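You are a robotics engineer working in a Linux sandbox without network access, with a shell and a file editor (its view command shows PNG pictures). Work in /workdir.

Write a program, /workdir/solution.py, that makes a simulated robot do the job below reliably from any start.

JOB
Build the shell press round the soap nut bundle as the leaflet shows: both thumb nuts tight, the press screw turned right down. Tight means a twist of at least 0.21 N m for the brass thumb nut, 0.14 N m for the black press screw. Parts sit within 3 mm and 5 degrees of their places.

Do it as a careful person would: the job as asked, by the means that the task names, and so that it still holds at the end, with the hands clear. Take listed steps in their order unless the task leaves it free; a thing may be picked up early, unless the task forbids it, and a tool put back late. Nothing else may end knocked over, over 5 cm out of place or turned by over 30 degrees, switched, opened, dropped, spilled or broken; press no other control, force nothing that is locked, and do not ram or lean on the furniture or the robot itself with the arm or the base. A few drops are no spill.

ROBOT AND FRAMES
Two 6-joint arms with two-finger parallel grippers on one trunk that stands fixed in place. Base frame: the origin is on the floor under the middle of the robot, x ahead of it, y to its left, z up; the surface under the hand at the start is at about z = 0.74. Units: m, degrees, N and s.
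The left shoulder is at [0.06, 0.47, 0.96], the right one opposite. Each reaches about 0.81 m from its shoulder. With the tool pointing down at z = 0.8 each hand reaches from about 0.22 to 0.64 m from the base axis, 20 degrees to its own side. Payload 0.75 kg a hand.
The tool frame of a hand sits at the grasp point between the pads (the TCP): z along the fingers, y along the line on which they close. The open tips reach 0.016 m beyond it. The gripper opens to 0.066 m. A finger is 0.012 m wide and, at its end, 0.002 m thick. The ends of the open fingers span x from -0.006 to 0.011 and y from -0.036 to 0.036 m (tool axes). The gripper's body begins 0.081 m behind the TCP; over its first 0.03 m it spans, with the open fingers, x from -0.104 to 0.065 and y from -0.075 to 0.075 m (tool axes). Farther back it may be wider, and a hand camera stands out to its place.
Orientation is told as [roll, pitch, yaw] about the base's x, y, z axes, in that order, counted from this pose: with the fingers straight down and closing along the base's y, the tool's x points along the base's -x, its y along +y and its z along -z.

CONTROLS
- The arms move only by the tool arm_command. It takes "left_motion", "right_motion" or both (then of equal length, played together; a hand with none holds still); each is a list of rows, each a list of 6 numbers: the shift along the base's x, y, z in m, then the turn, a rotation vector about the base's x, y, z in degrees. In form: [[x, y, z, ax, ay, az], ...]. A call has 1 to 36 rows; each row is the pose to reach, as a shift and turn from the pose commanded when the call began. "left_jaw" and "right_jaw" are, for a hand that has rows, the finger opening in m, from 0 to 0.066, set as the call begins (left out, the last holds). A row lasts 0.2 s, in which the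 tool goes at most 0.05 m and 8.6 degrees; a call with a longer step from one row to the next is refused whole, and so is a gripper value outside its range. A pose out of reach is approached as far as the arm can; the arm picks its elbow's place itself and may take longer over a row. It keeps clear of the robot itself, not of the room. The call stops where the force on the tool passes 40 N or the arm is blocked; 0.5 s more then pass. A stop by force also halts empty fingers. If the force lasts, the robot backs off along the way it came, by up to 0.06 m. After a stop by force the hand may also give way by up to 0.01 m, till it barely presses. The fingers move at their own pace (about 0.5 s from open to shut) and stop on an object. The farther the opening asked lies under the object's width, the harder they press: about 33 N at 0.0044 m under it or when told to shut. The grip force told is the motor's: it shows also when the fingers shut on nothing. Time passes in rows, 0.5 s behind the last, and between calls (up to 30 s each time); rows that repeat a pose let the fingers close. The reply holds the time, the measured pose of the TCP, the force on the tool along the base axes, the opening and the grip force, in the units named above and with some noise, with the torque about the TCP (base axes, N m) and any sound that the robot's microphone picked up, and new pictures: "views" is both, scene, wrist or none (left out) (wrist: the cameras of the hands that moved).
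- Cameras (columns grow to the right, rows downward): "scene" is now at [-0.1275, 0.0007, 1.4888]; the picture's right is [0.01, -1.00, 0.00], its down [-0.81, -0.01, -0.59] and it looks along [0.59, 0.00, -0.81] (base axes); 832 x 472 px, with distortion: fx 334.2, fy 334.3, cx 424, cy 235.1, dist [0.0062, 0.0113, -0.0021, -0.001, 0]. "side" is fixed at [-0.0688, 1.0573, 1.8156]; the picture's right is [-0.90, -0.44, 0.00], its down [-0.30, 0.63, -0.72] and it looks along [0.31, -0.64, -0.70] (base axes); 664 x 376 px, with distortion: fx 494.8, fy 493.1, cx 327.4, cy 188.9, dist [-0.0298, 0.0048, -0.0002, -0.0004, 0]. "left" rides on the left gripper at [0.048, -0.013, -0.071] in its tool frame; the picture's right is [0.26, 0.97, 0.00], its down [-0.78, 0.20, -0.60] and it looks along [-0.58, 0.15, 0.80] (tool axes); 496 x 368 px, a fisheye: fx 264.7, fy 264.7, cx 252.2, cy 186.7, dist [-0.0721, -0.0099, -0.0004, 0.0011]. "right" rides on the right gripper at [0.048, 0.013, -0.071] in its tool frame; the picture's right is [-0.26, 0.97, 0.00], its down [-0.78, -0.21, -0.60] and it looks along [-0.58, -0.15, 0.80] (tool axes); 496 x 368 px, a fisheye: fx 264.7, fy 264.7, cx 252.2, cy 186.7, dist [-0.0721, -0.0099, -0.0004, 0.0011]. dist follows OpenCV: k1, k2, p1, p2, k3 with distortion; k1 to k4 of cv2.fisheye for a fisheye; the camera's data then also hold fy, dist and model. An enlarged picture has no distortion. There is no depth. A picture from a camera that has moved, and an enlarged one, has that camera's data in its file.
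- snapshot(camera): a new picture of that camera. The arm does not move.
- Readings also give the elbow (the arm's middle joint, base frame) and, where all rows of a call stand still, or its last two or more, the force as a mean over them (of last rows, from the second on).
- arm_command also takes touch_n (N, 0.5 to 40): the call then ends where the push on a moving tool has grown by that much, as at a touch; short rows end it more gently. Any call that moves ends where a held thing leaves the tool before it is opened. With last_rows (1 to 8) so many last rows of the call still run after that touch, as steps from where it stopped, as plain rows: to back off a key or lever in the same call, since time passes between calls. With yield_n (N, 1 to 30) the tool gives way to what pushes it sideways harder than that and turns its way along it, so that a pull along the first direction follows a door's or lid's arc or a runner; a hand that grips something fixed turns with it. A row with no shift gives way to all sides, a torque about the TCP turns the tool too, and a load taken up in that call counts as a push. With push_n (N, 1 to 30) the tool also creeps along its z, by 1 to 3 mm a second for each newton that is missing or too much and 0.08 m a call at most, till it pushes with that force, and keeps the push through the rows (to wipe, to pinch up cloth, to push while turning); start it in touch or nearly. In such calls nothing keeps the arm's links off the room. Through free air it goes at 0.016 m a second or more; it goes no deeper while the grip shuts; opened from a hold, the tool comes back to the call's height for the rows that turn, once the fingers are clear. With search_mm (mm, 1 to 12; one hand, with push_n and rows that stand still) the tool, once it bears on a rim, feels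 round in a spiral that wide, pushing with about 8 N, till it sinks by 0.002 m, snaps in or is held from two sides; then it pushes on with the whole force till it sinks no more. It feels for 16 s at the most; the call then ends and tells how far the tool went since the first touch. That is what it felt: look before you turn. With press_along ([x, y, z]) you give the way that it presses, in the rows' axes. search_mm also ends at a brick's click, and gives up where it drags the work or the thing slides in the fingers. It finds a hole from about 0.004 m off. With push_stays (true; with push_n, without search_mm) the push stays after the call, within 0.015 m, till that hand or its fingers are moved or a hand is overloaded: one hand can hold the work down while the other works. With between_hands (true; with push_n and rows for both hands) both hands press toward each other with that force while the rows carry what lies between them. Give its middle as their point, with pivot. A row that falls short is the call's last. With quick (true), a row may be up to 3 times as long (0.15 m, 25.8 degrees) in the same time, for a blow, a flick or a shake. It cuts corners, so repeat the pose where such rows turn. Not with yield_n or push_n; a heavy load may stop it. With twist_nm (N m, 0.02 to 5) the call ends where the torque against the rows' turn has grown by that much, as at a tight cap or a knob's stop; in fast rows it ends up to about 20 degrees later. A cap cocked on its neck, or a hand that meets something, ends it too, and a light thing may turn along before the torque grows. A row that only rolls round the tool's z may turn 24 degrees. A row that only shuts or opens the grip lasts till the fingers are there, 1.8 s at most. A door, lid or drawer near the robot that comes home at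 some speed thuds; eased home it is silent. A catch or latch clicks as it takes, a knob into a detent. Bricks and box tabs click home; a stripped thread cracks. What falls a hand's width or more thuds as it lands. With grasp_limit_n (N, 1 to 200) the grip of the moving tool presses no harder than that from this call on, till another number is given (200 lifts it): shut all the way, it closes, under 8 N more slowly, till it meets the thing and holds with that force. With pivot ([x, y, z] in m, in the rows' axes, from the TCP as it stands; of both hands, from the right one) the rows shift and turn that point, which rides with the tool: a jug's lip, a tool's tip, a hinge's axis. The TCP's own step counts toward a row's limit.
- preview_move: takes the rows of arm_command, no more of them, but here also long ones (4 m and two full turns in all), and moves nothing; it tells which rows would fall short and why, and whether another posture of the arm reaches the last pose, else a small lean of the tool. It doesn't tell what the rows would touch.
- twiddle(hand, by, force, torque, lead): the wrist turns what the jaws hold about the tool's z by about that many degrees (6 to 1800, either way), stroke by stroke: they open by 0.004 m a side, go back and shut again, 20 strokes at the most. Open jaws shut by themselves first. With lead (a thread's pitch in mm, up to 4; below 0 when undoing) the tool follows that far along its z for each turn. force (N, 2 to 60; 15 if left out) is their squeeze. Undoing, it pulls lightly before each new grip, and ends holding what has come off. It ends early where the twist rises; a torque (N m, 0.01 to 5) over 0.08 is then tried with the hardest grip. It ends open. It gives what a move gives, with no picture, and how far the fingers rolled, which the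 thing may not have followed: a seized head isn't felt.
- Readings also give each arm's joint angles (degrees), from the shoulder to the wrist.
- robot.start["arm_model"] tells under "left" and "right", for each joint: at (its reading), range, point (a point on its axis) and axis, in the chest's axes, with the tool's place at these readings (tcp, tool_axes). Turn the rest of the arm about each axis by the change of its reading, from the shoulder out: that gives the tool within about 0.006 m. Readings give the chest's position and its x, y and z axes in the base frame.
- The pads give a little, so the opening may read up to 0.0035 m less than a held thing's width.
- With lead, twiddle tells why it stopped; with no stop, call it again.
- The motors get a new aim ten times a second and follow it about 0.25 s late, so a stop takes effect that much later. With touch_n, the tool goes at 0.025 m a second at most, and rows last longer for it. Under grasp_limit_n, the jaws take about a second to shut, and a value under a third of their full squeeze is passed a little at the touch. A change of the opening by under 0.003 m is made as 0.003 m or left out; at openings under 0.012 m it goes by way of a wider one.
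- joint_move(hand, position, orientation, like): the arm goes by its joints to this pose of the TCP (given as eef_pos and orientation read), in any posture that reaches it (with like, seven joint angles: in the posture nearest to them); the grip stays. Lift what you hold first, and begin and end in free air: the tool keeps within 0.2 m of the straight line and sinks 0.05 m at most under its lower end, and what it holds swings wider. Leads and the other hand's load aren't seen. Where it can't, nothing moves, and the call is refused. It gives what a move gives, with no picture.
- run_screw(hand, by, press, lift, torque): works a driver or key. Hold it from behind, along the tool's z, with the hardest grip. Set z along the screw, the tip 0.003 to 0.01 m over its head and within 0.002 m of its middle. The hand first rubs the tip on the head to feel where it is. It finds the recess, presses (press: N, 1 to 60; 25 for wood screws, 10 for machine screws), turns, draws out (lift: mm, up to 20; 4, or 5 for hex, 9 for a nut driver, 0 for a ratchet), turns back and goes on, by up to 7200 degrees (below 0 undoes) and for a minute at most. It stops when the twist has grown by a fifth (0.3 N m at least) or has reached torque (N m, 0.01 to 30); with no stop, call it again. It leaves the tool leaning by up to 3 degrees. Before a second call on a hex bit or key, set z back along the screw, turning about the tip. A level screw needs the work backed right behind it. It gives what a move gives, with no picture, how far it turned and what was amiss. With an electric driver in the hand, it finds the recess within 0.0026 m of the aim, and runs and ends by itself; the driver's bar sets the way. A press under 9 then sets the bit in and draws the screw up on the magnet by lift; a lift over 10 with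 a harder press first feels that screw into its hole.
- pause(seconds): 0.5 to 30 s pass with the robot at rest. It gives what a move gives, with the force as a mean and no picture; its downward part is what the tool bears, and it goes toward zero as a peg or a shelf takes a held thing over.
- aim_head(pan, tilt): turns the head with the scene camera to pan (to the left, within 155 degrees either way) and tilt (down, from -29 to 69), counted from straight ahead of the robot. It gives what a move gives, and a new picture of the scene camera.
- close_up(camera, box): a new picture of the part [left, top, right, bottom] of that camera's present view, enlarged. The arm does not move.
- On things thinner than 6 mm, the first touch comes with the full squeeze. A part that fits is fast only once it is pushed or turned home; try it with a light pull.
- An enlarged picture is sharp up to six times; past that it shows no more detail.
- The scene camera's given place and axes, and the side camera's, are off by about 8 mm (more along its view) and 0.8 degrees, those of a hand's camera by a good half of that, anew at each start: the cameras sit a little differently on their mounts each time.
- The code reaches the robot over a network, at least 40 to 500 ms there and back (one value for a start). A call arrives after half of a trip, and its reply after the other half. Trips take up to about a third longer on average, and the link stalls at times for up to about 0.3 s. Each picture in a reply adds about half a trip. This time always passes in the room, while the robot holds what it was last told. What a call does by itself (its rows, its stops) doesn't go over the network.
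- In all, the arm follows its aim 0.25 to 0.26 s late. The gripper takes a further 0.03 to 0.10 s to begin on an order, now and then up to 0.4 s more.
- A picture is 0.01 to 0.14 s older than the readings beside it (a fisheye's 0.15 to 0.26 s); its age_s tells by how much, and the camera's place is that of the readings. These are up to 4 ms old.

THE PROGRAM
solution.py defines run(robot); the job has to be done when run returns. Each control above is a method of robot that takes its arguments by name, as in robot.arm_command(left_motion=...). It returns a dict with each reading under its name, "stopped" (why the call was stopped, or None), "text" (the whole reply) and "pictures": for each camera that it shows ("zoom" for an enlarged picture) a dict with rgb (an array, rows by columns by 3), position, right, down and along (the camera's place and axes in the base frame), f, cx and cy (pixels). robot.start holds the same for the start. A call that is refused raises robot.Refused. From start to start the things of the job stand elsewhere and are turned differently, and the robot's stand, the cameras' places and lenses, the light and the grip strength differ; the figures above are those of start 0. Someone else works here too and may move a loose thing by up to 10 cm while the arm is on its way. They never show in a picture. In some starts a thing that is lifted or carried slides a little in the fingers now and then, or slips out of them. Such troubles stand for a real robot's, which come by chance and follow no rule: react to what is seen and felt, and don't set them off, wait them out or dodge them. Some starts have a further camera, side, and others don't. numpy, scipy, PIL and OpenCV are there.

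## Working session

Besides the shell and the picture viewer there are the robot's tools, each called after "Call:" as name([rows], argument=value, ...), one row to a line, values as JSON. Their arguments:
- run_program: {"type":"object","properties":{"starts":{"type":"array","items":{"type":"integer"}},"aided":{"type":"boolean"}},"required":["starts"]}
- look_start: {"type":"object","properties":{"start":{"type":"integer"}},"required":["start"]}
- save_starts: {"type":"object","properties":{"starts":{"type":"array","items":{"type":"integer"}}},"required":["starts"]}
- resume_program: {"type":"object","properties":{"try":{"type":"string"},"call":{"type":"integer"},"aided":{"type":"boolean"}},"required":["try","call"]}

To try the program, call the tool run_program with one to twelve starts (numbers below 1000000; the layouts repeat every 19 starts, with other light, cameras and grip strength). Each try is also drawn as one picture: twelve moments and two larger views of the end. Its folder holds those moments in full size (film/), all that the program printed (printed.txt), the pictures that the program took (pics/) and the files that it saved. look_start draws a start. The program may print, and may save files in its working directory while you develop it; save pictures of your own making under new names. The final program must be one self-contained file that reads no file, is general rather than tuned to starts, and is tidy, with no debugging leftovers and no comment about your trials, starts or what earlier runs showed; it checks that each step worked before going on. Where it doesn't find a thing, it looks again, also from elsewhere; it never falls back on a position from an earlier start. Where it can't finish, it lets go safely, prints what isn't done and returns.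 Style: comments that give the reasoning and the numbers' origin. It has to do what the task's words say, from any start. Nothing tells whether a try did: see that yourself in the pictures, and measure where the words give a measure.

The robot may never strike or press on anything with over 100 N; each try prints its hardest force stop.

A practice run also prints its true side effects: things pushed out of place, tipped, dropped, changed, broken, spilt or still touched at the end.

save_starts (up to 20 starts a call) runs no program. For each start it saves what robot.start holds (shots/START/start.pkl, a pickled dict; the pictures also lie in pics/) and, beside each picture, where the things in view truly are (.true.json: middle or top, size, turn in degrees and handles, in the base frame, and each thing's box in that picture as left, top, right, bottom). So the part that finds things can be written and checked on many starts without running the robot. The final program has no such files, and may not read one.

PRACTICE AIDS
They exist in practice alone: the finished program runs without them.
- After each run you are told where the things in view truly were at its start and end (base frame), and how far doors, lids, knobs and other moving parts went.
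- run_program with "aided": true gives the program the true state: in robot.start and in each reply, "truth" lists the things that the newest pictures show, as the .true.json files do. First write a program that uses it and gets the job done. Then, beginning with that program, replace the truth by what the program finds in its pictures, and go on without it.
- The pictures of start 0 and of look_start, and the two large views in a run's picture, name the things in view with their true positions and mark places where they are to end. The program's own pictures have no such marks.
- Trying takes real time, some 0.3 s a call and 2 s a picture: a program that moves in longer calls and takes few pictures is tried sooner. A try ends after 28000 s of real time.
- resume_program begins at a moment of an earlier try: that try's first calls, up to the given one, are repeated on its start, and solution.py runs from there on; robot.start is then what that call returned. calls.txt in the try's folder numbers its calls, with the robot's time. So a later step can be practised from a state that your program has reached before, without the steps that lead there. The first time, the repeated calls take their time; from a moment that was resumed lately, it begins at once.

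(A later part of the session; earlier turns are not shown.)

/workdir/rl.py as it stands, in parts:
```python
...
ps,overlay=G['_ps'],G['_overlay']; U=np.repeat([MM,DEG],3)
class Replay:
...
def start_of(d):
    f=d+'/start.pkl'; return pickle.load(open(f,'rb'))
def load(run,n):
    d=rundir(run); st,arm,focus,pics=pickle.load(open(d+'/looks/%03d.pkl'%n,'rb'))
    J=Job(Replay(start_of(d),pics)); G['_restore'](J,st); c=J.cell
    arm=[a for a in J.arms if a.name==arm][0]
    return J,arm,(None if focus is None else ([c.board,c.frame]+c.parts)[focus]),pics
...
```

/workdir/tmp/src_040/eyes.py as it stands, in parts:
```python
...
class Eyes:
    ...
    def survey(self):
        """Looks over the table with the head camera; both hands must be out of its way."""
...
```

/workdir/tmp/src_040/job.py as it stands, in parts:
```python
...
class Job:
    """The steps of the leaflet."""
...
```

```bash
cd /workdir && cat runs/040_start27/calls.txt; cat exp/wrap.py; cat dev.sh build.sh
```

```text
1 1.0 s joint_move
2 1.8 s joint_move
3 5.6 s arm_command
4 5.7 s close_up
5 6.1 s close_up
6 7.5 s aim_head
7 8.7 s pause
8 8.8 s close_up
9 9.0 s close_up
10 9.2 s close_up
11 9.4 s close_up


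# ---- development wrapper (not part of the final program) ----
import os, pickle, time, traceback, glob
np.set_printoptions(precision=1, suppress=True, linewidth=200)
_LOG = open('log.txt', 'w')
_BAD = [0]; _N = [0]; _T = [0.0]; _JOB = [None]; _TRUTH = {}
os.makedirs('looks', exist_ok=True)
_U = np.repeat([MM, DEG], 3)
def log(*a): print('%3d %4.0f' % (_N[0], _T[0]), *a, file=_LOG, flush=True)
def _ps(b): return '%s t%.1f' % (b.position / MM, angle_between(b.axis, UP) / DEG) + ('' if b.shape.round else ' y%.1f' % (heading(b.pose[:, 0]) / DEG))

def _state(J):
    c = J.cell; bodies = [c.board, c.frame] + c.parts
    def par(b): return None if b.parent is None else 'frame' if b.parent is c.frame else [a.name for a in J.arms if a.hand is b.parent][0]
    return dict(bodies=[(b.local.copy(), par(b), {k: v for k, v in vars(b).items() if isinstance(v, (bool, int, float, np.bool_))}) for b in bodies],
                arms=[dict(cam=a.camera.local, seen=a.error.seen, command=a.command, expected=a.expected, slack=a.slack, read=a.read, opening=a.opening,
                           held=a.held and c.parts.index(a.held)) for a in J.arms],
                head={k: v for k, v in (J.eyes.head or {}).items() if k != 'rgb'}, head_pose=J.eyes.head_pose, n=_N[0])
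def _restore(J, s):
    c = J.cell
    for b, (local, par, attrs) in zip([c.board, c.frame] + c.parts, s['bodies']):
        b.parent = None if par is None else c.frame if par == 'frame' else [a.hand for a in J.arms if a.name == par][0]
        b.local = pose(local[:3, 3], Rotation.from_matrix(local[:3, :3]).as_matrix())
        for k in ('found', 'fitted', 'placed', 'strayed', 'captive'):
            if k in attrs: setattr(b, k, attrs[k])
        if 'twist' in attrs and 'placed' not in attrs: b.placed = par == 'frame'
    for a, d in zip(J.arms, s['arms']):
        a.camera.local, a.error.seen, a.expected, a.slack = d['cam'], list(d['seen']), d['expected'], d['slack']
        a.command = d.get('command', d['read']); a.error.solve(); a.held = None if d['held'] is None else c.parts[d['held']]
        a.read = d['read']; a.hand.pose = a.error.true(a.read); a.opening = d['opening']
        for f, side in zip(a.fingers, (1, -1)): f.local = pose((0, side * a.opening / 2, 0))
    J.eyes.head, J.eyes.head_pose = s['head'], s['head_pose']; _N[0] = s['n']

def _hook(cls, name, before=None, after=None):
    if not hasattr(cls, name): return
    f = getattr(cls, name)
    def g(self, *a, **k):
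        ctx = before(self, *a, **k) if before else None
        try: r = f(self, *a, **k)
        except Setback as e:
            if not getattr(e, 'logged', 0): log('!! SETBACK in', name, ':', e); e.logged = 1; _BAD[0] += 1
            if after and name == 'look': after(self, None, ctx, *a, **k)
            raise
        if after: after(self, r, ctx, *a, **k)
        return r
    setattr(cls, name, g)

_PICS = []; _LAST = []
_NAMES = dict(cup='drip cup', sieve='sieve', basket='basket', bundle='bundle', ram='wooden ram', bridge='bridge', nut='brass thumb', screw='press screw', frame='press frame')
def _true(b):
    ts = [t for t in _LAST if _NAMES[b.name] in t.get('name', '') and 'centre' in t]
    if not ts: return ''
    t = min(ts, key=lambda t: np.linalg.norm(np.array(t['centre']) - b.middle))
    return ' TRUE%s y%.0f t%.0f' % ((np.array(t['centre']) / MM).round().astype(int), t['yaw'], t.get('tilt', -1))
def _call_after(M, r, ctx, control, **k):
    _N[0] += 1; _T[0] = r.get('t', _T[0]) or _T[0]
    if _BAD[0] > 12 or _T[0] > 3000: raise RuntimeError('dev limit')
    for t in r.get('truth') or []:
        if isinstance(t, dict): _TRUTH.setdefault(_N[0], []).append(t)
    if control in ('snapshot', 'close_up'):
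        _PICS.extend(r['pictures'].values())
        if control == 'snapshot' or len(_PICS) == 1: _LAST.clear()
        _LAST.extend(t for t in r.get('truth') or [] if t not in _LAST)
        return
    s = ''
    for a in M.arms:
        if a.name + '_motion' in k or k.get('hand') == a.name:
            s += ' %s %s o%.1f F%s w%s' % (a.name[0], a.hand.position / MM, a.opening / MM, np.array(r[a.name + '_ft_force']).round().astype(int), np.array(r[a.name + '_joint angles'][4:]).round().astype(int))
            if 'twist_nm' in k or a.name + '_motion' in k and not a.held and 20 < a.opening / MM < 46 and r[a.name + '_grip_force'] > 10: s += ' tw%.2f g%.0f' % (-np.dot(r[a.name + '_wrist_torque'], a.read[:3, 2]), r[a.name + '_grip_force'])
            if a.held: s += ' %s%s' % (a.held.name[:3], (inv(_JOB[0].cell.frame.pose @ a.held.seat) @ a.held.pose)[:3, 3] / MM)
    log('  ', control[:7], s, (r.get('stopped') or '')[:75])
    extra = [l for l in r['text'].split('\n') if l.strip() and not any(l.startswith(w) for w in ('chest', 'left_', 'right_', 'head pan', 't:', 'left joints', 'right joints', 'stopped in'))]
    extra = [l for l in extra if not l.startswith('stops so far')]
    if control == 'twiddle' or extra and control != 'aim_head':
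        log('     TEXT', {x: y for x, y in k.items() if 'motion' not in x}, ' / '.join(extra))
_hook(Motion, 'call', after=_call_after)

def _overlay(pic, cam, bodies, scenery):
    im = np.ascontiguousarray(pic.rgb[..., ::-1]).astype(np.uint8)
    for t in Fit([(pic, cam)], bodies, {}, scenery).traces(5):
        o, w = pic.edges_across(t.pixels, t.normals, 5)
        ok = (w * (np.abs(o) < np.hypot(0.9, 0.3e-3 * t.scale)[:, None])).max(1) > 0.2
        for p, g in zip(t.pixels, ok): cv2.circle(im, (int(p[0] * 16), int(p[1] * 16)), 14, (0, 255, 0) if g else (255, 0, 255), -1, cv2.LINE_AA, 4)
    return im
def _look_before(E, arm, focus=None, *a, **k):
    _PICS.clear(); s = focus or arm.held
    return arm.hand.pose, s and (s.local if s is arm.held else s.pose), _state(_JOB[0])
def _look_after(E, r, ctx, arm, focus=None, *a, **k):
    c = E.cell; s = focus or arm.held; pics = [Picture(p) for p in _PICS]
    if not pics: return
    pickle.dump((ctx[2], arm.name, focus and ([c.board, c.frame] + c.parts).index(focus), _PICS), open('looks/%03d.pkl' % _N[0], 'wb'))
    v = [(p, arm.camera) for p in pics]
    m = 'LOOK %s d%s sup %.2f/%d' % (arm.name[0], difference(arm.hand.pose, ctx[0]) / _U, Fit(v[:1], c.standing(), {}, c.scenery()).support(), len(Fit(v[:1], c.standing(), {}, c.scenery()).hits()[0]))
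    if s:
        d = difference(s.local if s is arm.held else s.pose, ctx[1]) / _U
        m += ' | %s sup %.2f d%s %s' % (s.name, support_of(v[-1:], s, c.scenery()), d, _ps(s) if s is not arm.held else '')
        if s.parent is c.frame: o = inv(s.seat) @ s.local; m += ' seat%s t%.1f' % (o[:3, 3] / MM, angle_between(o[:3, 2], UP) / DEG)
        m += _true(s)
    log(m)
    ims = [_overlay(p, arm.camera, c.standing() + ([arm.held] if arm.held else []), c.scenery()) for p in pics]
    cv2.imwrite('looks/%03d.jpg' % _N[0], np.hstack([cv2.resize(i, (i.shape[1] * 368 // i.shape[0], 368), interpolation=cv2.INTER_AREA) for i in ims]))
_hook(Eyes, 'look', _look_before, _look_after)
def _survey_before(E, *a, **k): _PICS.clear(); return _state(_JOB[0])
def _survey_after(E, r, ctx, *a, **k):
    c = E.cell
    pickle.dump((ctx, _PICS), open('looks/%03d_survey.pkl' % _N[0], 'wb'))
    log('SURVEY', ' | '.join(b.name[:3] + (_ps(b) if getattr(b, 'found', 1) else ' MISSING' + _true(b)) for b in [c.frame] + c.parts if not getattr(b, 'fitted', 0)))
    log('  TRUTH', ' | '.join(b.name[:3] + _true(b)[5:] for b in [c.frame] + c.parts if not getattr(b, 'fitted', 0)))
_hook(Eyes, 'survey', _survey_before, _survey_after)
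_hook(Eyes, 'calibrate', lambda E, a: a.camera.local, lambda E, r, ctx, a: log('MOUNT', a.name, difference(a.camera.local, ctx) / _U))
_hook(Cell, 'route'); _hook(Job, 'bring_frame'); _hook(Job, 'run_down'); _hook(Cell, 'plan_over_seat'); _hook(Motion, 'send'); _hook(Motion, 'roll'); _hook(Job, 'bring'); _hook(Cell, 'plan_put_aside')
_hook(Cell, 'plan', None, lambda C, r, ctx, part, *a, **k: log('PLAN', part.name, r[0].name, 'lean %.0f skew %.0f' % (math.atan2(r[1][0, 2], -r[1][2, 2]) / DEG, math.asin(r[1][2, 1]) / DEG), None if r[3] is None else (r[3][:3, 3] / MM, round(angle_between(r[3][:3, 2], UP) / DEG))))
_hook(Cell, 'plan_drag', None, lambda C, r, ctx: log('DRAG', [(a.name, (np.array(w) / (1, MM, DEG, DEG)).round().tolist()) for a, w in r[0].items()], r[1][3][:3, 3] / MM, r[1][-1][:3, 3] / MM, heading(r[1][-1][:, 0]) / DEG))
def _mark(name):
    def before(J, *a, **k):
        log('==', name, *[x.name for x in a if hasattr(x, 'name')])
        pickle.dump(_state(J), open('ck_%03d.pkl' % _N[0], 'wb'))
    _hook(Job, name, before)
for _n in ('take_posts', 'drag', 'fit', 'pick', 'set_down', 'insert', 'release', 'screw_on', 'check_placed', 'recover', 'leave_posts', 'tighten', 'seek', 'hover'): _mark(_n)
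def _settle_after(J, r, ctx, arm, T, within, point=PAD, **k):
    log('   settled', (apply(arm.hand.pose, point) - apply(T, point)) @ T[:3, :3] / MM, 'rot', difference(arm.hand.pose, T)[3:] / DEG)
_hook(Job, 'settle', None, _settle_after)

RESUME = None
class Shim:
    def __init__(self, real, start): self.real, self.start = real, start
    def __getattr__(self, n): return getattr(self.real, n)
def run(robot):
    t0 = time.time()
    if RESUME and robot.start["t"] > 0:
        first = pickle.load(open('/workdir/runs/%s/start.pkl' % RESUME[0], 'rb'))
        robot = Shim(robot, first)
    pickle.dump(robot.start, open('start.pkl', 'wb'))
    J = _JOB[0] = Job(robot)
    try:
        if isinstance(robot, Shim):
            _restore(J, pickle.load(open('/workdir/runs/%s/ck_%03d.pkl' % RESUME[:2], 'rb')))
            exec(RESUME[2], {**globals(), 'J': J, 'c': J.cell, 'left': J.arms[0], 'right': J.arms[1], 'M': J.motion})
        else:
            J.run()
    except Exception:
        log(traceback.format_exc()); print('EXC', traceback.format_exc().strip().split('\n')[-1])
    log('END fitted', sum(p.fitted for p in J.cell.parts), 'real %.0f s' % (time.time() - t0), 'cpu %.0f' % time.process_time())
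    print('fitted', sum(p.fitted for p in J.cell.parts), 'real %.0f s' % (time.time() - t0))
#!/bin/sh
# dev.sh [run ck code]  -> solution.py with the logging wrapper
cd /workdir && ./build.sh src/cell.py src/eyes.py src/job.py exp/wrap.py
if [ -n "$1" ]; then printf 'RESUME = ("%s", %s, """%s""")\n' "$1" "$2" "$3" >> solution.py; fi
#!/bin/sh
# build.sh extra...   -> solution.py
cd /workdir && cat src/geom.py src/parts.py src/fit.py src/find.py src/kin.py src/arm.py "$@" > solution.py && python3 -m py_compile solution.py && wc -l solution.py
```

```bash
cd /workdir && export OMP_NUM_THREADS=1; export PYTHONPATH=/workdir:$PYTHONPATH; cat > tmp/t50.py <<'EOF'
from rl import *
import json,time,resource
from PIL import Image
d='/workdir/runs/040_start27'
def pic(n):
    j=json.load(open(d+'/pics/%s.json'%n)); j['rgb']=np.array(Image.open(d+'/pics/%s.png'%n).convert('RGB')); return j
print(json.load(open(d+'/pics/009_zoom.json')))
pics=[pic('%03d_zoom'%n) for n in (9,10,11,12)]
J=Job(Replay(start_of(d),pics)); c=J.cell
J.motion.robot.aim_head=lambda **k: {'pictures':{'scene':pic('007_scene')}}; J.motion.robot.pause=lambda **k:{}
t=time.time(); J.eyes.survey()
print('%.0fs'%(time.time()-t),' | '.join(b.name[:3]+(ps(b) if getattr(b,'found',1) else ' MISSING') for b in [c.frame]+c.parts if not getattr(b,'fitted',0)).replace('  ',' '))
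print('maxrss MB',resource.getrusage(resource.RUSAGE_SELF).ru_maxrss/1024)
EOF
timeout 550 python3 tmp/t50.py; cat /sys/fs/cgroup/memory.events 2>/dev/null; cat /sys/fs/cgroup/memory.max /sys/fs/cgroup/memory.peak 2>/dev/null; dmesg 2>/dev/null | tail -5
```

```text
{'position': [-0.1277, -0.0, 1.4885], 'right': [-0.0011, -1.0, 0.0], 'down': [-0.8081, 0.0009, -0.5891], 'along': [0.5891, -0.0006, -0.8081], 'f': 1348.5, 'cx': 819.7, 'cy': 425.3, 'age_s': 0.05}
32s fra[573.02 14.45 744.63] t0.0 y7.3 | cup[616.05 140.14 746.93] t0.0 | sie[397.37 181.23 747.06] t0.0 | bas[498.17 138.03 747.18] t0.9 | bun[553.47 225.31 747.78] t0.0 | ram[674.12 278.13 740.33] t15.2 | bri[ 407.98 -176.66 747.72] t16.1 y124.8 | nut[ 462.2 -305.03 747.77] t0.0 | nut[ 499.81 -159.28 747.85] t0.0 | scr[ 605.05 -207.22 747.63] t0.6 y31.8
maxrss MB 429.13671875
```

```bash
cd /workdir && cat src/kin.py src/arm.py
```

```text
# ----------------------------------------------------------------------------
# The arms
# ----------------------------------------------------------------------------

class Setback(Exception):
    """A step did not go as it should."""


def about_y(angle):
    c, s = math.cos(angle), math.sin(angle)
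    return np.array([[c, 0, s], [0, 1, 0], [-s, 0, c]])


def about_z(angle):
    c, s = math.cos(angle), math.sin(angle)
    return np.array([[c, -s, 0], [s, c, 0], [0, 0, 1]])


def tool_axes(azimuth, lean=0.0, roll=0.0):
    """Fingers leaning out of the vertical towards azimuth, then rolled about their own axis."""
    return about_z(azimuth) @ about_y(-lean) @ about_z(roll) @ DOWN


class Linkage:
    """Shoulder yaw and pitch, elbow, forearm roll, wrist pitch and tool roll, from the robot's arm model."""

    def __init__(self, model, chest):
        points = apply(chest, model['point'])
        self.shoulder, elbow, wrist = points[1], points[3], points[5]
        self.upper = np.linalg.norm(elbow - self.shoulder)
        self.fore = np.linalg.norm(wrist - elbow)
        self.hand = np.linalg.norm(apply(chest, model['tcp']) - wrist)

    def span(self, T):
        """From the shoulder to the wrist."""
        return T[:3, 3] - self.hand * T[:3, 2] - self.shoulder

    def stretch(self, T):
        return np.linalg.norm(self.span(T)) / (self.upper + self.fore)

    def drawn_in(self, T, stretch):
        """T, moved level towards the shoulder if it would stretch the arm more than that."""
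        span = self.span(T)
        room = math.sqrt(max((stretch * (self.upper + self.fore)) ** 2 - span[2] ** 2, 0.01))
        return shifted(T, -unit(span * (1, 1, 0)) * max(np.linalg.norm(span[:2]) - room, 0))

    def angles(self, T):
        span, a, b = self.span(T), self.upper, self.fore
        c = np.clip(np.linalg.norm(span), 0.1, 0.999 * (a + b))
        pitch = angle_between(span, UP) - math.acos((a * a + c * c - b * b) / (2 * a * c))
        elbow = math.acos((c * c - a * a - b * b) / (2 * a * b))
        rest = (about_z(heading(span)) @ about_y(pitch + elbow)).T @ T[:3, :3]
        side = 1 if rest[0, 2] >= 0 else -1  # of the two wrist postures, the one with less forearm roll
        roll, bend = heading(side * rest[:, 2]), side * angle_between(rest[:, 2], UP)
        return np.array([heading(span), pitch, elbow, roll, bend,
                         heading(((about_z(roll) @ about_y(bend)).T @ rest)[:, 0])])

    def chain(self, q):
        """The tool's pose, the joints' axes, and a point on each axis."""
        yawed = about_z(q[0])
        forearm = yawed @ about_y(q[1] + q[2]) @ about_z(q[3])
        tool = forearm @ about_y(q[4]) @ about_z(q[5])
        elbow = self.shoulder + self.upper * (yawed @ about_y(q[1]))[:, 2]
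        wrist = elbow + self.fore * forearm[:, 2]
        axes = np.array([UP, yawed[:, 1], yawed[:, 1], forearm[:, 2], forearm[:, 1], tool[:, 2]])
        points = np.array([self.shoulder, self.shoulder, elbow, wrist, wrist, wrist])
        return pose(wrist + self.hand * tool[:, 2], tool), axes, points

    def forward(self, q):
        return self.chain(q)[0]

    def jacobian(self, q):
        T, axes, points = self.chain(q)
        return np.c_[np.cross(axes, T[:3, 3] - points), axes].T

    def play(self, q):
        """Half the width of each joint's friction band; the shoulder's grows with the weight it holds out."""
        out = self.upper * math.sin(q[1]) + self.fore * math.sin(q[1] + q[2])
        return np.array([0.08, max(1.5 * out - 0.05, 0.3), 0.2, 0.15, 0.08, 0.05]) * DEG


class ReadingError:
    """Where the hand truly is, given what the motors read, learnt from looks at known things.

    A Gaussian process: fixed offsets of the joints, of the head camera's world and of the fingers, which
    carry over to any posture, and a rest that holds only near the posture where it was seen.
    """

    JOINTS = np.array([0.5, 0.8, 1.0, 1.5, 1.5, 2.5]) * DEG
    REST = np.repeat([1.5 * MM, 0.35 * DEG], 3)

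    def __init__(self, linkage):
        self.linkage = linkage
        self.seen = []  # the read pose, the error found there and its covariance
        self.solve()

    def causes(self, read):
        world = freedom((10, 10, 2), (0.1, 0.1, 0.8), about=-read[:3, 3])
        tool = freedom((0.7, 0.7, 0), (0.3, 0.3, 0), read[:3, :3])
        return np.c_[self.linkage.jacobian(self.linkage.angles(read)) * self.JOINTS, world, tool]

    def kernel(self, read):
        apart = (((self.poses[:, :3, 3] - read[:3, 3]) / 0.2) ** 2
                 + ((self.poses[:, :3, 2] - read[:3, 2]) / 0.7) ** 2).sum(axis=1)
        return self.causes(read) @ self.all_causes.T + np.kron(np.exp(-0.5 * apart), np.diag(self.REST ** 2))

    def solve(self):
        self.poses = np.array([read for read, _, _ in self.seen]).reshape(-1, 4, 4)
        self.all_causes = np.vstack([np.zeros((0, 16))] + [self.causes(read) for read in self.poses])
        gram = np.vstack([np.zeros((0, len(self.all_causes)))] + [self.kernel(read) for read in self.poses])
        for k, (_, _, covariance) in enumerate(self.seen):
            # Older looks were at other things, whose own places are a little off; the newest one rules.
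            aged = np.diag(self.REST ** 2) * (0.4 if k < len(self.seen) - 1 else 0.001)
            gram[6 * k:6 * k + 6, 6 * k:6 * k + 6] += covariance + aged
        self.precision = np.linalg.inv(gram)
        self.weights = self.precision @ np.ravel([error for _, error, _ in self.seen])

    def learn(self, read, true, covariance):
        self.seen = self.seen[-29:] + [(read, difference(true, read), covariance)]
        self.solve()

    def true(self, read):
        return nudged(read, self.kernel(read) @ self.weights)

    def read(self, true):
        read = true
        for _ in range(3):
            read = nudged(read, difference(true, self.true(read)))
        return read

    def doubt(self, read):
        """How far the true pose may be from the predicted one, as columns of one-sigma changes."""
        causes, kernel = self.causes(read), self.kernel(read)
        return np.linalg.cholesky(causes @ causes.T + np.diag(2 * self.REST ** 2) - kernel @ self.precision @ kernel.T)


class Arm:
    """One arm with its gripper and camera. Poses are true ones, in the head camera's world, unless called read."""

    OPEN = 66 * MM

    def __init__(self, name, start):
        self.name, self.side = name, 1 if name == 'right' else -1
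        self.linkage = Linkage(start['arm_model'][name], pose(start['chest position'], np.transpose(start['chest axes'])))
        self.error = ReadingError(self.linkage)
        self.hand = Body('hand', palm_shape(self.side))
        self.fingers = [Body('finger', finger_shape(side), parent=self.hand) for side in (1, -1)]
        self.forearm = Shape().tube(0, 35, 0, self.linkage.fore / MM)
        self.held = None
        self.update(start)
        self.command = self.read     # the pose that the robot has been told to hold
        self.expected = self.joints  # where that command leaves the joints on average, if the hand is free
        self.slack = np.zeros(6)     # how far the command lies beyond that, within the friction bands
        self.camera = Body('camera', place=inv(self.read) @ Picture(start['pictures'][name]).told, parent=self.hand)

    def update(self, reply):
        turn = Rotation.from_euler('xyz', reply[self.name + '_orientation'], degrees=True).as_matrix()
        self.read = pose(reply[self.name + '_eef_pos'], turn @ DOWN)
        self.hand.pose = self.error.true(self.read)
        self.angles = reply[self.name + '_joint angles']
        self.opening = reply[self.name + '_opening']
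        self.twist = -np.dot(reply[self.name + '_wrist_torque'], self.read[:3, 2])  # what holds a clockwise turn back
        for finger, side in zip(self.fingers, (1, -1)):
            finger.local = pose((0, side * self.opening / 2, 0))

    @property
    def joints(self):
        return self.linkage.angles(self.read)

    def take_stock(self):
        """After a move that the robot has ended, the command is where the hand is."""
        self.command, self.expected, self.slack = self.read, self.joints, np.zeros(6)

    def take(self, part):
        self.held = part
        part.hang_on(self.hand)

    def let_go(self):
        part, self.held = self.held, None
        part.hang_on(None)
        return part

    def grips(self, part):
        """Whether the jaws are as far apart as on this part; the pads give by up to 3.5 mm."""
        return -7 * MM < self.opening - part.width < 5 * MM

    def miss(self, T, within, point=PAD):
        """How far a point of the hand is from its place at T, in units of within: mm along each tool axis."""
        return np.linalg.norm((apply(self.hand.pose, point) - apply(T, point)) @ T[:3, :3] / MM / within)

    def joints_for(self, T):
        return self.linkage.angles(self.error.read(T))

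    def strain(self, T):
        """How awkward a pose is for the arm; infinite if it is out of reach."""
        if self.linkage.stretch(T) > 1.02:
            return math.inf
        read = nudged(T, difference(T, self.error.true(T)))
        stretch = self.linkage.stretch(read)
        roll, bend, spin = self.linkage.angles(read)[3:] / DEG
        # Near the straight arm and the straight wrist, small moves take large turns of the joints,
        # and rows cannot take the wrist through its straight position.
        if stretch > 0.982 or abs(roll) > 70 or abs(spin) > 160 or not 7 < bend < 115:
            return math.inf
        return ((max(stretch - 0.92, 0) / 0.05) ** 2 + (roll / 45) ** 2 + (spin / 160) ** 2
                + (max(25 - bend, 0) / 12) ** 2)

    def stand_ins(self, T, opening, load=None):
        """Copies of hand, fingers, forearm and load (a shape and its place in the hand) for the hand at T."""
        _, axes, points = self.linkage.chain(self.linkage.angles(T))
        bodies = [Body('hand', self.hand.shape, T), Body('forearm', self.forearm, pose(points[2], swing(UP, axes[3])))]
        bodies += [Body('finger', finger.shape, T @ pose((0, side * opening / 2, 0)))
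                   for finger, side in zip(self.fingers, (1, -1))]
        return bodies + ([Body('load', load[0], T @ load[1])] if load else [])

    def straight(self, T, start=None):
        """Joint angles along a straight line to T."""
        first = self.linkage.forward(self.expected) if start is None else self.error.read(start)
        change = difference(self.error.read(T), first)
        count = 1 + int(np.linalg.norm(change[:3]) / 0.02)
        return [self.linkage.angles(nudged(first, change * (k + 1) / count)) for k in range(count)]

    def commands(self, path, speed):
        """The poses to command, row by row, to take the joints through path, and the slack that they leave.

        A joint only moves once its command is beyond its friction band, so each joint is commanded that
        much ahead in the way that it goes. The rows start and end gently.
        """
        path = np.array([self.expected] + list(path))
        poses = [self.linkage.forward(q) for q in path]
        # At full speed a row is 36 mm or 7 degrees, which leaves room for the play within the robot's limits.
        steps = [max(np.linalg.norm(d[:3]) / 0.036, np.linalg.norm(d[3:]) / (7 * DEG), np.abs(turn).max() / (15 * DEG))
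                 for d, turn in zip(map(difference, poses[1:], poses), np.diff(path, axis=0))]
        way = np.r_[0, np.cumsum(steps)] / speed + 1e-9 * np.arange(len(path))
        count = math.ceil(way[-1] + min(2, 2 * way[-1]))
        pace = np.minimum(np.minimum(np.arange(count) + 1, count - np.arange(count)), 3)
        reached, slack = path[0], self.slack
        poses = [self.linkage.forward(reached + slack)]
        for s in np.cumsum(pace) / pace.sum() * way[-1]:
            q = np.array([np.interp(s, way, angle) for angle in path.T])
            play = self.linkage.play(q)
            reached, slack = q, np.clip(slack + 5 * (q - reached), -play, play)
            last, change = poses[-1], difference(self.linkage.forward(reached + slack), poses[-1])
            pieces = math.ceil(max(np.linalg.norm(change[:3]) / 0.049, np.linalg.norm(change[3:]) / (8.4 * DEG), 0.1))
            poses += [nudged(last, change * (k + 1) / pieces) for k in range(pieces)]
        return poses, slack


class Motion:
    """Sends the arms' moves and keeps their readings up to date."""

    def __init__(self, robot):
        self.robot = robot
        self.arms = [Arm(name, robot.start) for name in ('left', 'right')]

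    def call(self, control, **arguments):
        try:
            reply = getattr(self.robot, control)(**arguments)
        except self.robot.Refused as refusal:
            raise Setback('the robot refused %s: %s' % (control, refusal))
        if 'left_eef_pos' in reply:
            for arm in self.arms:
                arm.update(reply)
        return reply

    def rows(self, rows, jaws=None, **options):
        """One call of arm_command; rows are changes of each arm's command. Returns why it ended early, if it did."""
        for arm, changes in rows.items():
            options[arm.name + '_motion'] = np.round(np.array(changes) / np.repeat([1, DEG], 3), 6).tolist()
            if jaws is not None:
                options[arm.name + '_jaw'] = float(np.clip(jaws, 0, Arm.OPEN))
        reply = self.call('arm_command', **options)
        trouble = reply['stopped'] or next((key for key in reply if 'out of reach' in key), None)
        for arm, changes in rows.items():
            arm.command = nudged(arm.command, changes[-1])
            if trouble:
                arm.take_stock()
        return trouble

    def send(self, poses, jaws=None, hold=0, **options):
        """Commands each arm's poses. The first stands for its present command, from which it differs by the sag."""
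        count = max(len(p) for p in poses.values()) + hold
        for arm, p in poses.items():
            sag = difference(arm.command, p[0])
            poses[arm] = [nudged(T, sag) for T in p + p[-1:] * (count - len(p))]
        # Rows count from their call's start, and twenty of them stay under half a turn.
        for first in range(1, count, 20):
            rows = {arm: [difference(T, arm.command) for T in p[first:first + 20]] for arm, p in poses.items()}
            trouble = self.rows(rows, jaws if first == 1 else None, **options)
            if trouble:
                raise Setback('a move ended early: %s' % trouble)

    def anchor(self, arm):
        """Commands the hand's present pose outright, so that the command is known whatever went before."""
        told = arm.read
        orientation = Rotation.from_matrix(told[:3, :3] @ DOWN).as_euler('xyz', degrees=True)
        with contextlib.suppress(Setback):  # refused, it has moved nothing, and the old command holds
            self.call('joint_move', hand=arm.name, position=told[:3, 3].tolist(), orientation=orientation.tolist(),
                      like=arm.angles)
            arm.take_stock()
            arm.command = told

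    def follow(self, paths, speed=1.0, touching=False, **options):
        """Takes arms along paths of joint angles. touching: something may hold the hand back."""
        plans = {arm: arm.commands(path, speed) for arm, path in paths.items()}
        before = {arm: arm.read for arm in paths}
        self.send({arm: plan[0] for arm, plan in plans.items()}, **options)
        for arm, path in paths.items():
            # Each stop scatters by about 0.6 mm, so after a short move only half of the miss is put right.
            travelled = np.linalg.norm(difference(arm.read, before[arm]) * np.repeat([1, 0.2], 3))
            trust = 0 if touching else min(0.45 + travelled / 0.15, 0.85)
            arm.expected, arm.slack = path[-1] + trust * (arm.joints - path[-1]), plans[arm][1]

    def move(self, arm, T, **options):
        self.follow({arm: arm.straight(T)}, **options)

    def peck(self, arm, T, back, **options):
        """Comes at T afresh from so far back, so that the joints always stop on the same side of their play."""
        start = shifted(T, back)
        self.follow({arm: arm.straight(start) + arm.straight(T, start)}, speed=0.15, hold=1, **options)

    def jaws(self, arms, opening, force=200):
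        self.rows({arm: np.zeros((3, 6)) for arm in arms}, opening, grasp_limit_n=force)

    def roll(self, arm, spin, step, wait=0, **options):
        """Turns the last joint alone to spin, by at most step a row, after so many rows at rest.
        Returns whether it was stopped by the twist."""
        spins = np.linspace(arm.expected[5], spin, 1 + math.ceil(abs(spin - arm.expected[5]) / step))
        spins = np.r_[[spins[0]] * wait, spins[1:]]
        for piece in np.array_split(spins, math.ceil(len(spins) / 36)):
            turns = np.outer(piece - arm.expected[5], np.r_[0, 0, 0, arm.command[:3, 2]])
            arm.expected = np.r_[arm.expected[:5], piece[-1]]
            trouble = self.rows({arm: turns}, **options)
            if trouble and 'torque' in trouble:
                return True
            if trouble:
                raise Setback('a turn ended early: %s' % trouble)
        return False

    def relax(self, arms):
        """Takes the command back to where the hand is, so that it neither pushes nor springs away when let go."""
        poses, before = {}, {arm: arm.joints for arm in arms}
        for arm, now in before.items():
            command = arm.expected + arm.slack
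            count = 2 + int(np.abs(command - now).max() / DEG)
            poses[arm] = [arm.linkage.forward(q) for q in np.linspace(command, now, count)]
        self.send(poses, hold=1)
        for arm, now in before.items():
            arm.expected, arm.slack = now, np.zeros(6)
```

```bash
cd /workdir && cat src/cell.py
```

```text
# ----------------------------------------------------------------------------
# What is where, and how a hand can get at it
# ----------------------------------------------------------------------------

# Where the frame is delivered, an upright hand does not reach over it. On the strip of table between the robot
# and the board both arms do, and a little to the right of the middle the right one reaches both posts.
STATION = 0.26, -0.04
STAGES = 8  # the frame's way there is checked at so many poses, about 35 mm apart

# Degrees between the tool and a part's axis; the large ones are for a part that has fallen over.
LEANS = [0] + [side * lean for lean in (8, 15, 22, 30, 38, 45, 52, 58, 75, 90, 105, 120, 135, 150, 165)
               for side in (1, -1)]
# The bridge may lie rolled against its rests. Up to 22 degrees askew, the slope of its diagonal, a squeeze rights it.
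SKEWS = 0, 10, -10, 18, -18


class Part(Body):
    """A loose part. Given in mm: its width, the height at which it is gripped, its seat on the frame, and
    how far above the seat it first meets its mate. lean is how many degrees the tool may lean to fit it,
    and twist how tight it is to be, in N m, if it has a thread."""

    def __init__(self, name, shape, width, grip, seat, entry, lean, twist=0.0):
        super().__init__(name, shape)
        self.width, self.grip, self.entry, self.lean, self.twist = width * MM, grip * MM, entry * MM, lean, twist
        self.seat = pose(np.array(seat) * MM)
        self.opening = min(self.width + 24 * MM, Arm.OPEN)
        self.any_turn = name != 'bridge'
        self.has_play = self.any_turn and not twist  # on its seat, it may lie a millimetre or two off centre
        # How far above its seat it is let go. The fingers do not fit into the basket with the bundle, and
        # a threaded part only goes on as far as the start of its thread, where it stays.
        self.let_go = {'bundle': 37, 'nut': 7.5, 'screw': 11.5}.get(name, 0) * MM
        self.stays = self.let_go if twist else 0.0
        self.found = False    # its pose is known
        self.strayed = False  # it has been lost since a hand's camera saw it, so it may lie any way up
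        self.placed = False   # it sits on its seat or on the start of its thread
        self.captive = False  # it has been seen to run down its thread
        self.fitted = False

    def grasp(self, lean=0, skew=0):
        """The tool's pose in the part's axes. The jaws close square to the part's axis, or so many degrees askew;
        then they bear on two of its edges, and go a little deeper to reach the lower one."""
        axes = rot([skew * DEG, 0, 0]) @ tool_axes(0, lean * DEG)
        return pose(UP * (self.grip - abs(skew) / 6 * MM) - axes @ PAD, axes)

    def depth(self, grasp):
        """How far the fingertips reach past the nearest point of the part, but for the bridge's far ends."""
        return TIP - apply(inv(grasp), self.shape.skin[np.abs(self.shape.skin[:, 0]) < 35 * MM])[:, 2].min()

    def like(self, goal, near):
        """The goal, turned about its axis as close to near as the part's symmetry allows."""
        turn = heading(goal[:3, :3].T @ swing(near[:3, 2], goal[:3, 2]) @ near[:3, 0])
        return goal @ pose(axes=about_z(turn if self.any_turn else round(turn / math.pi) * math.pi))

    def bed_down(self):
        """Counts the part as fitted: from now on it is known to lie level, at its seat's height."""
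        aside = (self.local - self.seat)[:3, 3] * (1, 1, 0) * self.has_play
        self.local, self.fitted = shifted(self.like(self.seat, self.local), aside), True

    def lose(self):
        self.hang_on(None)
        self.found, self.placed, self.strayed = False, False, True


def kit():
    """The parts in the leaflet's order. Each seat is the sum of the heights of what lies under it."""
    nut = nut_shape()
    return [Part('cup', cup_shape(), 59, 32, (0, 0, 16), 5, 22),
            Part('sieve', sieve_shape(), 59, 11.5, (0, 0, 54), 6, 15),
            Part('basket', basket_shape(), 48, 36, (0, 0, 64), 6, 22),
            Part('bundle', bundle_shape(), 39, 16, (0, 0, 64), 48, 15),
            Part('ram', ram_shape(), 18, 24.5, (0, 0, 94), 18, 15),
            Part('bridge', bridge_shape(), 30, 7, (0, 0, 129.6), 21, 15),
            Part('nut', nut, 27.6, 9, (66, 0, 141.4), 9.2, 22, twist=0.21),
            Part('nut', nut, 27.6, 9, (-66, 0, 141.4), 9.2, 22, twist=0.21),
            Part('screw', screw_shape(), 43, 44.5, (0, 0, 125.5), 17.5, 22, twist=0.14)]


def post_grip(frame, arm, post, height, lean, aside):
    """The hand on a post, leaning away from its shoulder; the post lies well inside the fingertips."""
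    at = apply(frame, (post * POST, 0, height))
    return pose(at, tool_axes(heading(at - arm.linkage.shoulder) + aside, lean)) @ pose((0, 0, 3 * MM))


class Cell:
    """The things on the table and the arms among them."""

    def __init__(self, arms):
        self.arms = arms
        self.board, self.frame, self.parts = Body('board', board_shape()), Body('frame', frame_shape()), kit()
        self.leaflet = Body('leaflet', Shape().block((-240, 180, 0), (240, 400, 350)), parent=self.board)
        stands = Shape().block((161, -103, 8), (239, -67, 18)).tube(0, 10, 8, 30, (200, 80))
        self.stands = Body('stands', stands, parent=self.board)
        # The table, and the box round the arms' base plate that the robot keeps its hands out of. preview_move
        # shows that box to end at x = 168 and z = 840; the rest is for the error of the arms' readings.
        self.room = Body('room', Shape().block((-500, -1000, 0), (1500, 1000, TABLE / MM))
                         .block((-500, -600, 0), (185, 600, 845)))

    def standing(self):
        """Everything whose place is known and that no hand holds."""
        held = [arm.held for arm in self.arms]
        return [self.board, self.frame] + [part for part in self.parts if part.found and part not in held]

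    def scenery(self):
        """Everything that can hide something."""
        return self.standing() + [body for arm in self.arms for body in (*arm.fingers, arm.held) if body]

    def obstacles(self, but=None):
        return [body for body in self.standing()[1:] if body is not but]

    def seat(self, part, above=0.0):
        return shifted(self.frame.pose @ part.seat, UP * above)

    def off_seat(self, part):
        """The part's offset from its seat: sideways, upwards, and the tilt."""
        off = inv(self.seat(part)) @ part.pose
        return np.linalg.norm(off[:2, 3]), off[2, 3], angle_between(off[:3, 2], UP)

    def sits(self, part, above):
        """Whether the part is so far above its seat, within the job's 3 mm and 5 degrees. The bundle need only lie
        roughly upright in the basket, which centres it within 2.6 mm: the ram cannot sit unless it has levelled it."""
        sideways, height, tilt = np.array(self.off_seat(part)) / ((3, 3, 7) if part.name == 'bundle' else 1)
        return math.hypot(sideways, height - above) < 2.8 * MM and tilt < 4.5 * DEG

    # Clearances

    def gaps(self, bodies, obstacles):
        """The clearance of each of the bodies from the fixtures (first) and from each of the obstacles."""
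        table = []
        for body in bodies:
            fixed = min(other.shape.distance(apply(inv(other.pose) @ body.pose, body.shape.skin))
                        for other in (self.room, self.board, self.leaflet))
            table.append([fixed] + [gap(body, other) for other in obstacles])
        return np.array(table)

    def crowding(self, arm, T, way, opening, obstacles):
        """A cost for how near the hand comes to things at T and on its way there; infinite if it hits them."""
        worst = np.min([self.gaps(arm.stand_ins(shifted(T, way * share), opening), obstacles)
                        for share in (0, 0.5, 1)], axis=0) / MM
        bulk, fingers = worst[:2], worst[2:]
        if bulk.min() < 6 or fingers.min() < 0.3:
            return math.inf
        return ((np.maximum(25 - bulk, 0) / 10) ** 2).sum() + ((np.maximum(12 - fingers, 0) / 8) ** 2).sum()

    def route(self, arm, T, opening):
        """Joint angles that take the hand up, over everything and down to T."""
        load = arm.held and (arm.held.shape, arm.held.local)
        other = next(other for other in self.arms if other is not arm)
        obstacles, start = self.obstacles() + other.stand_ins(other.hand.pose, other.opening), arm.hand.pose

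        def clearance(path):
            poses = [arm.error.true(arm.linkage.forward(q)) for q in path]
            return min(self.gaps(arm.stand_ins(at, opening, load), obstacles).min() for at in poses)

        wanted = 22 * MM  # a fast move lags and cuts corners by about half of this
        first, last = (min(clearance([q]), wanted) for q in (arm.expected, arm.joints_for(T)))
        if last < -4 * MM:
            raise Setback('the %s hand has no room where it is to go' % arm.name)
        offers = []
        for height in min(start[2, 3], T[2, 3]) + np.arange(0, 0.3, 0.03):
            up, over = (arm.linkage.drawn_in(shifted(at, UP * max(height - at[2, 3], 0)),
                                             max(arm.linkage.stretch(at), 0.95)) for at in (start, T))
            rising, falling = arm.straight(up), arm.straight(T, over)
            steps = np.linalg.norm(difference(over, up) * np.repeat([1, 0.1], 3)) / 0.02
            across = list(np.linspace(rising[-1], arm.joints_for(over), 3 + int(steps))[1:])
            spare = clearance(across) - wanted
            if spare > -15 * MM:
                spare = min(spare, clearance(rising) - first + 3 * MM, clearance(falling) - last + 3 * MM)
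            if min(q[4] for q in rising + falling) < min(3 * DEG, arm.expected[4] - 1 * DEG):  # a straight wrist
                spare -= 10 * MM
            offers.append((spare, rising + across + falling))
            if spare > 0:
                break
        spare, path = max(offers, key=lambda offer: offer[0])
        if spare < -12 * MM:
            raise Setback('the %s hand has no clear way' % arm.name)
        return path

    # Grips on the parts

    def best_grip(self, arm, part, place, grasp, rise=0.0):
        """The cost and pose of the best way for an arm to hold the part at a place: the grasp, at any turn about
        the part's axis. With a rise the part is lowered that far; otherwise the hand comes along its fingers."""
        offers = []
        for turn in np.arange(0, 360, 10 if part.any_turn else 180) * DEG:
            T = place @ pose(axes=about_z(turn)) @ grasp
            way = UP * rise if rise else -T[:3, 2] * 60 * MM
            strain = arm.strain(T) if T[2, 2] < -0.45 else math.inf  # a flatter hand lies on the table
            if strain < math.inf:
                offers.append((max(strain, arm.strain(shifted(T, way))), T, way))
        best, obstacles = (math.inf, None), self.obstacles(but=part)
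        for strain, T, way in sorted(offers, key=lambda offer: offer[0]):
            if strain >= best[0]:
                break
            cost = strain + self.crowding(arm, T, way, part.opening, obstacles)
            if cost < best[0]:
                best = cost, T
        return best[0] + (angle_between(grasp[:3, 2], -UP) / (20 * DEG)) ** 2, best[1]

    def grips(self, part, place, ways, rise=0.0):
        """Those of the ways (arm, lean and skew) that can hold the part at a place, with their cost and pose."""
        found = {way: self.best_grip(way[0], part, place, part.grasp(*way[1:]), rise) for way in ways}
        return {way: grip for way, grip in found.items() if grip[0] < math.inf}

    def ways(self, most, skews=(0,)):
        return [way for way in itertools.product(self.arms, LEANS, skews) if abs(way[1]) <= most]

    def fitting(self, part):
        """Where the part is let go on the frame, and from how far above that it comes."""
        return self.seat(part, part.let_go), part.entry - part.let_go + 10 * MM

    def free_places(self, part):
        """Flat places where the part can stand clear of everything else, the roomiest and nearest first."""
        middle, others = self.board.position, self.obstacles(but=part) + [self.stands]
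        offers = []
        for xy in grid((STATION[0], middle[1] - 0.28), (middle[0] + 0.06, middle[1] + 0.28), 35 * MM):
            for axes in [np.eye(3)] if part.any_turn else [about_z(a * DEG) for a in (0, 45, 90, 135)]:
                trial = Body('trial', part.shape, pose(stood([self.board], part.shape, axes, xy), axes))
                within = inside(self.board, apply(trial.pose, part.shape.skin))
                astride = within.min() < 8 * MM and within.max() > -8 * MM
                room = 0 if astride else min(gap(trial, other, 0.06) for other in others)
                if room > 25 * MM:
                    offers.append((np.linalg.norm(xy - (0.36, 0)) / 0.15 - min(room, 0.06) / 0.02, trial.pose))
        return [T for _, T in sorted(offers, key=lambda offer: offer[0])]

    def stopovers(self, part, picks, places, tilt, onward_ways):
        """Offers to set the part down so many degrees tilted, where another grip can take it on.

        From under 45 degrees a part drops back onto its foot, but for the screw, whose foot is its tip.
        """
        offers, count = [], 0
        for upright, turn in itertools.product(places, range(0, 360, 30) if 0 < tilt < 180 else [0]):
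            axes = rot(about_z(turn * DEG)[:, 1] * tilt * DEG) @ upright[:3, :3]
            place = pose(stood([self.board], part.shape, axes, upright[:2, 3]), axes)
            rest = upright if tilt < 45 else place
            drop = apply(place, part.shape.middle)[2] - apply(rest, part.shape.middle)[2]
            downs = self.grips(part, place, picks) if drop < 15 * MM else {}
            onward = downs and self.grips(part, rest, onward_ways)
            if onward:
                count += 1
                further = drop / (3 * MM) + min(cost for cost, _ in onward.values())
                offers += [(picks[way][0] + cost + further, way, picks[way][1], place, T)
                           for way, (cost, T) in downs.items()]
            if count == 6:
                break
        return offers

    def plan(self, part):
        """How to move the part next: arm, grasp, the hand's pose at the part, the part's next place (None for
        its seat) and the hand's pose there. If no one grip serves both ends, it is set down in between, as
        nearly upright as the wrist can turn it."""
        seat, rise = self.fitting(part)
        fits = self.grips(part, seat, self.ways(part.lean), rise)
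        offers = [(cost + fits[way][0], way, T, None, fits[way][1])
                  for way, (cost, T) in self.grips(part, part.pose, fits).items()]
        if fits and not offers:
            picks = self.grips(part, part.pose, self.ways(180) if part.any_turn else self.ways(45, SKEWS))
            picks = dict(sorted(picks.items(), key=lambda item: item[1][0])[:6])
            places = self.free_places(part) if picks else []
            tilts = {'bridge': [12, 20], 'screw': [66, 90, 180]}.get(part.name, [20, 40, 70, 90, 100, 180])
            for tilt in [0] + tilts:
                onward = self.ways(tilt - 35) if tilt > 45 else [way for way in fits if abs(way[1]) < 10]
                offers = offers or self.stopovers(part, picks, places[:10] if tilt else places, tilt, onward)
        if not offers:
            raise Setback('no arm can bring the %s to its place' % part.name)
        _, (arm, lean, skew), *poses = min(offers, key=lambda offer: offer[0])
        return arm, part.grasp(lean, skew), *poses

    def plan_put_aside(self, arm):
        """A place for the held part, and the hand's pose there."""
        for tilt, upright in itertools.product((0, 40, 90), self.free_places(arm.held)):
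            axes = about_z(heading(upright[:3, 3] - arm.linkage.shoulder)) @ about_y(tilt * DEG)
            place = pose(stood([self.board], arm.held.shape, axes, upright[:2, 3]), axes) if tilt else upright
            cost, T = self.best_grip(arm, arm.held, place, inv(arm.held.local))
            if cost < math.inf:
                return place, T
        raise Setback('there is no room to put the %s down' % arm.held.name)

    def plan_over_seat(self, part):
        """The arm that stands best upright over the part on the frame, and its hand's pose."""
        grips = self.grips(part, self.seat(part, part.let_go), self.ways(0))
        if not grips:
            raise Setback('no arm reaches over the %s' % part.name)
        (arm, *_), (_, T) = min(grips.items(), key=lambda item: item[1][0])
        return arm, T

    # Dragging the frame

    def frame_in_place(self, margin):
        """Whether the frame is off the board, with its posts abreast, within margin of the places it may be given."""
        frame = self.frame
        off = np.abs(frame.position[:2] - STATION - (0, 7.5 * MM)) - (0, 22.5 * MM)
        on_board = inside(self.board, apply(frame.pose, frame.shape.skin)).max() > -2 * MM
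        return off.max() < margin and abs(frame.pose[0, 0]) * POST < margin and not on_board

    def drag_path(self, post):
        """A cost, and the stages by which the frame comes to its station with this post to the left.
        The path may bow and end a little aside, and the frame may turn early or late, so that it shoves nothing."""
        others = [part for part in self.standing()[2:] if part.parent is None] + [self.stands]
        points = np.vstack([apply(body.pose, body.shape.skin) for body in others])
        offers = []
        for aside, bow, haste in itertools.product((0, 15, -15, 30), (0, 0.12, -0.12, 0.24, -0.24), (1, 0.5, 2)):
            goal = pose((STATION[0], STATION[1] + aside * MM, TABLE), about_z(post * math.pi / 2))
            shift, turn = difference(goal, self.frame.pose).reshape(2, 3)
            stages = [nudged(self.frame.pose, np.r_[shift * s + np.cross(UP, shift) * bow * math.sin(math.pi * s),
                                                    turn * s ** haste]) for s in np.linspace(0, 1, STAGES + 1)[1:]]
            room = np.array([-inside(Body('trial', self.frame.shape, T), points).max() for T in stages])
            shoving = np.maximum(12 - room / MM, 0) / 6
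            cost = shoving.sum() + 4 * shoving[-1] + abs(aside) / 10 + abs(bow) * 8 + (haste != 1) + 8 * abs(turn[2])
            offers.append((cost, stages))
        return min(offers, key=lambda offer: offer[0])

    def post_grips(self, arm, post):
        """The ways for an arm to hold a post of the frame, low down so that dragging does not tip it."""
        grips = []
        for height, lean, aside in itertools.product((70, 82), (24, 30, 37, 45, 55), (0, 12, -12, 24, -24)):
            way = (post, height * MM, lean * DEG, aside * DEG)
            T = post_grip(self.frame.pose, arm, *way)
            strain = max(arm.strain(T), arm.strain(T @ pose((0, 0, -80 * MM))))
            if strain < math.inf:
                crowding = self.crowding(arm, T, -T[:3, 2] * 50 * MM, 40 * MM, self.obstacles())
                grips.append((strain + crowding + (height - 70) / 10, way))
        return [grip for grip in grips if grip[0] < math.inf]

    def can_hold(self, frame, arm, way, margin):
        """Whether, with the frame at that pose, the hand on its post is in reach and clear of things."""
        T = post_grip(frame, arm, *way)
        if arm.strain(T) == math.inf:
            return False
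        now, self.frame.pose = self.frame.pose, frame
        gaps = self.gaps(arm.stand_ins(T, 40 * MM), self.obstacles())
        self.frame.pose = now
        return gaps[:2].min() > margin / 3 and gaps[2:].min() > 0

    @staticmethod
    def hands_apart(frame, ways, margin):
        hands = [arm.stand_ins(post_grip(frame, arm, *way), 40 * MM) for arm, way in ways.items()]
        return len(hands) == 1 or all(gap(a, b) > margin for a, b in itertools.product(*hands))

    def plan_drag(self):
        """The hands' grips on the posts and the frame's stages. Best are two hands that can go all the way;
        one alone cannot steer, and only brings the far post into reach."""
        left, right = self.arms
        grips = {(arm, post): self.post_grips(arm, post) for arm in self.arms for post in (1, -1)}
        offers = []
        for post in (1, -1):
            path_cost, stages = self.drag_path(post)

            def options(arm, held):
                return [(cost, leading(lambda T: self.can_hold(T, arm, way, 12 * MM), stages), {arm: way})
                        for cost, way in grips[arm, held]]

            lefts, rights = options(left, post), options(right, -post)
            offers += [(path_cost + a + b, min(m, n), {**one, **other}, stages)
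                       for a, m, one in lefts for b, n, other in rights]
            offers += [(path_cost + cost + 100, n, ways, stages) for cost, n, ways in lefts + rights]
        # Each stage short of the goal costs 5. The hands' gap to each other can only shorten the way further.
        best = math.inf, None, None
        for cost, count, ways, stages in sorted(offers, key=lambda offer: offer[0] - 5 * offer[1]):
            if cost - 5 * count >= best[0]:
                break
            count = leading(lambda T: self.hands_apart(T, ways, 12 * MM), [self.frame.pose] + stages[:count]) - 1
            if count > 0 and cost - 5 * count < best[0]:
                best = cost - 5 * count, ways, stages
        if best[0] == math.inf:
            raise Setback('no hand reaches a post of the frame')
        return best[1:]


def leading(test, items):
    """How many of the first items pass the test."""
    return len(list(itertools.takewhile(test, items)))
```

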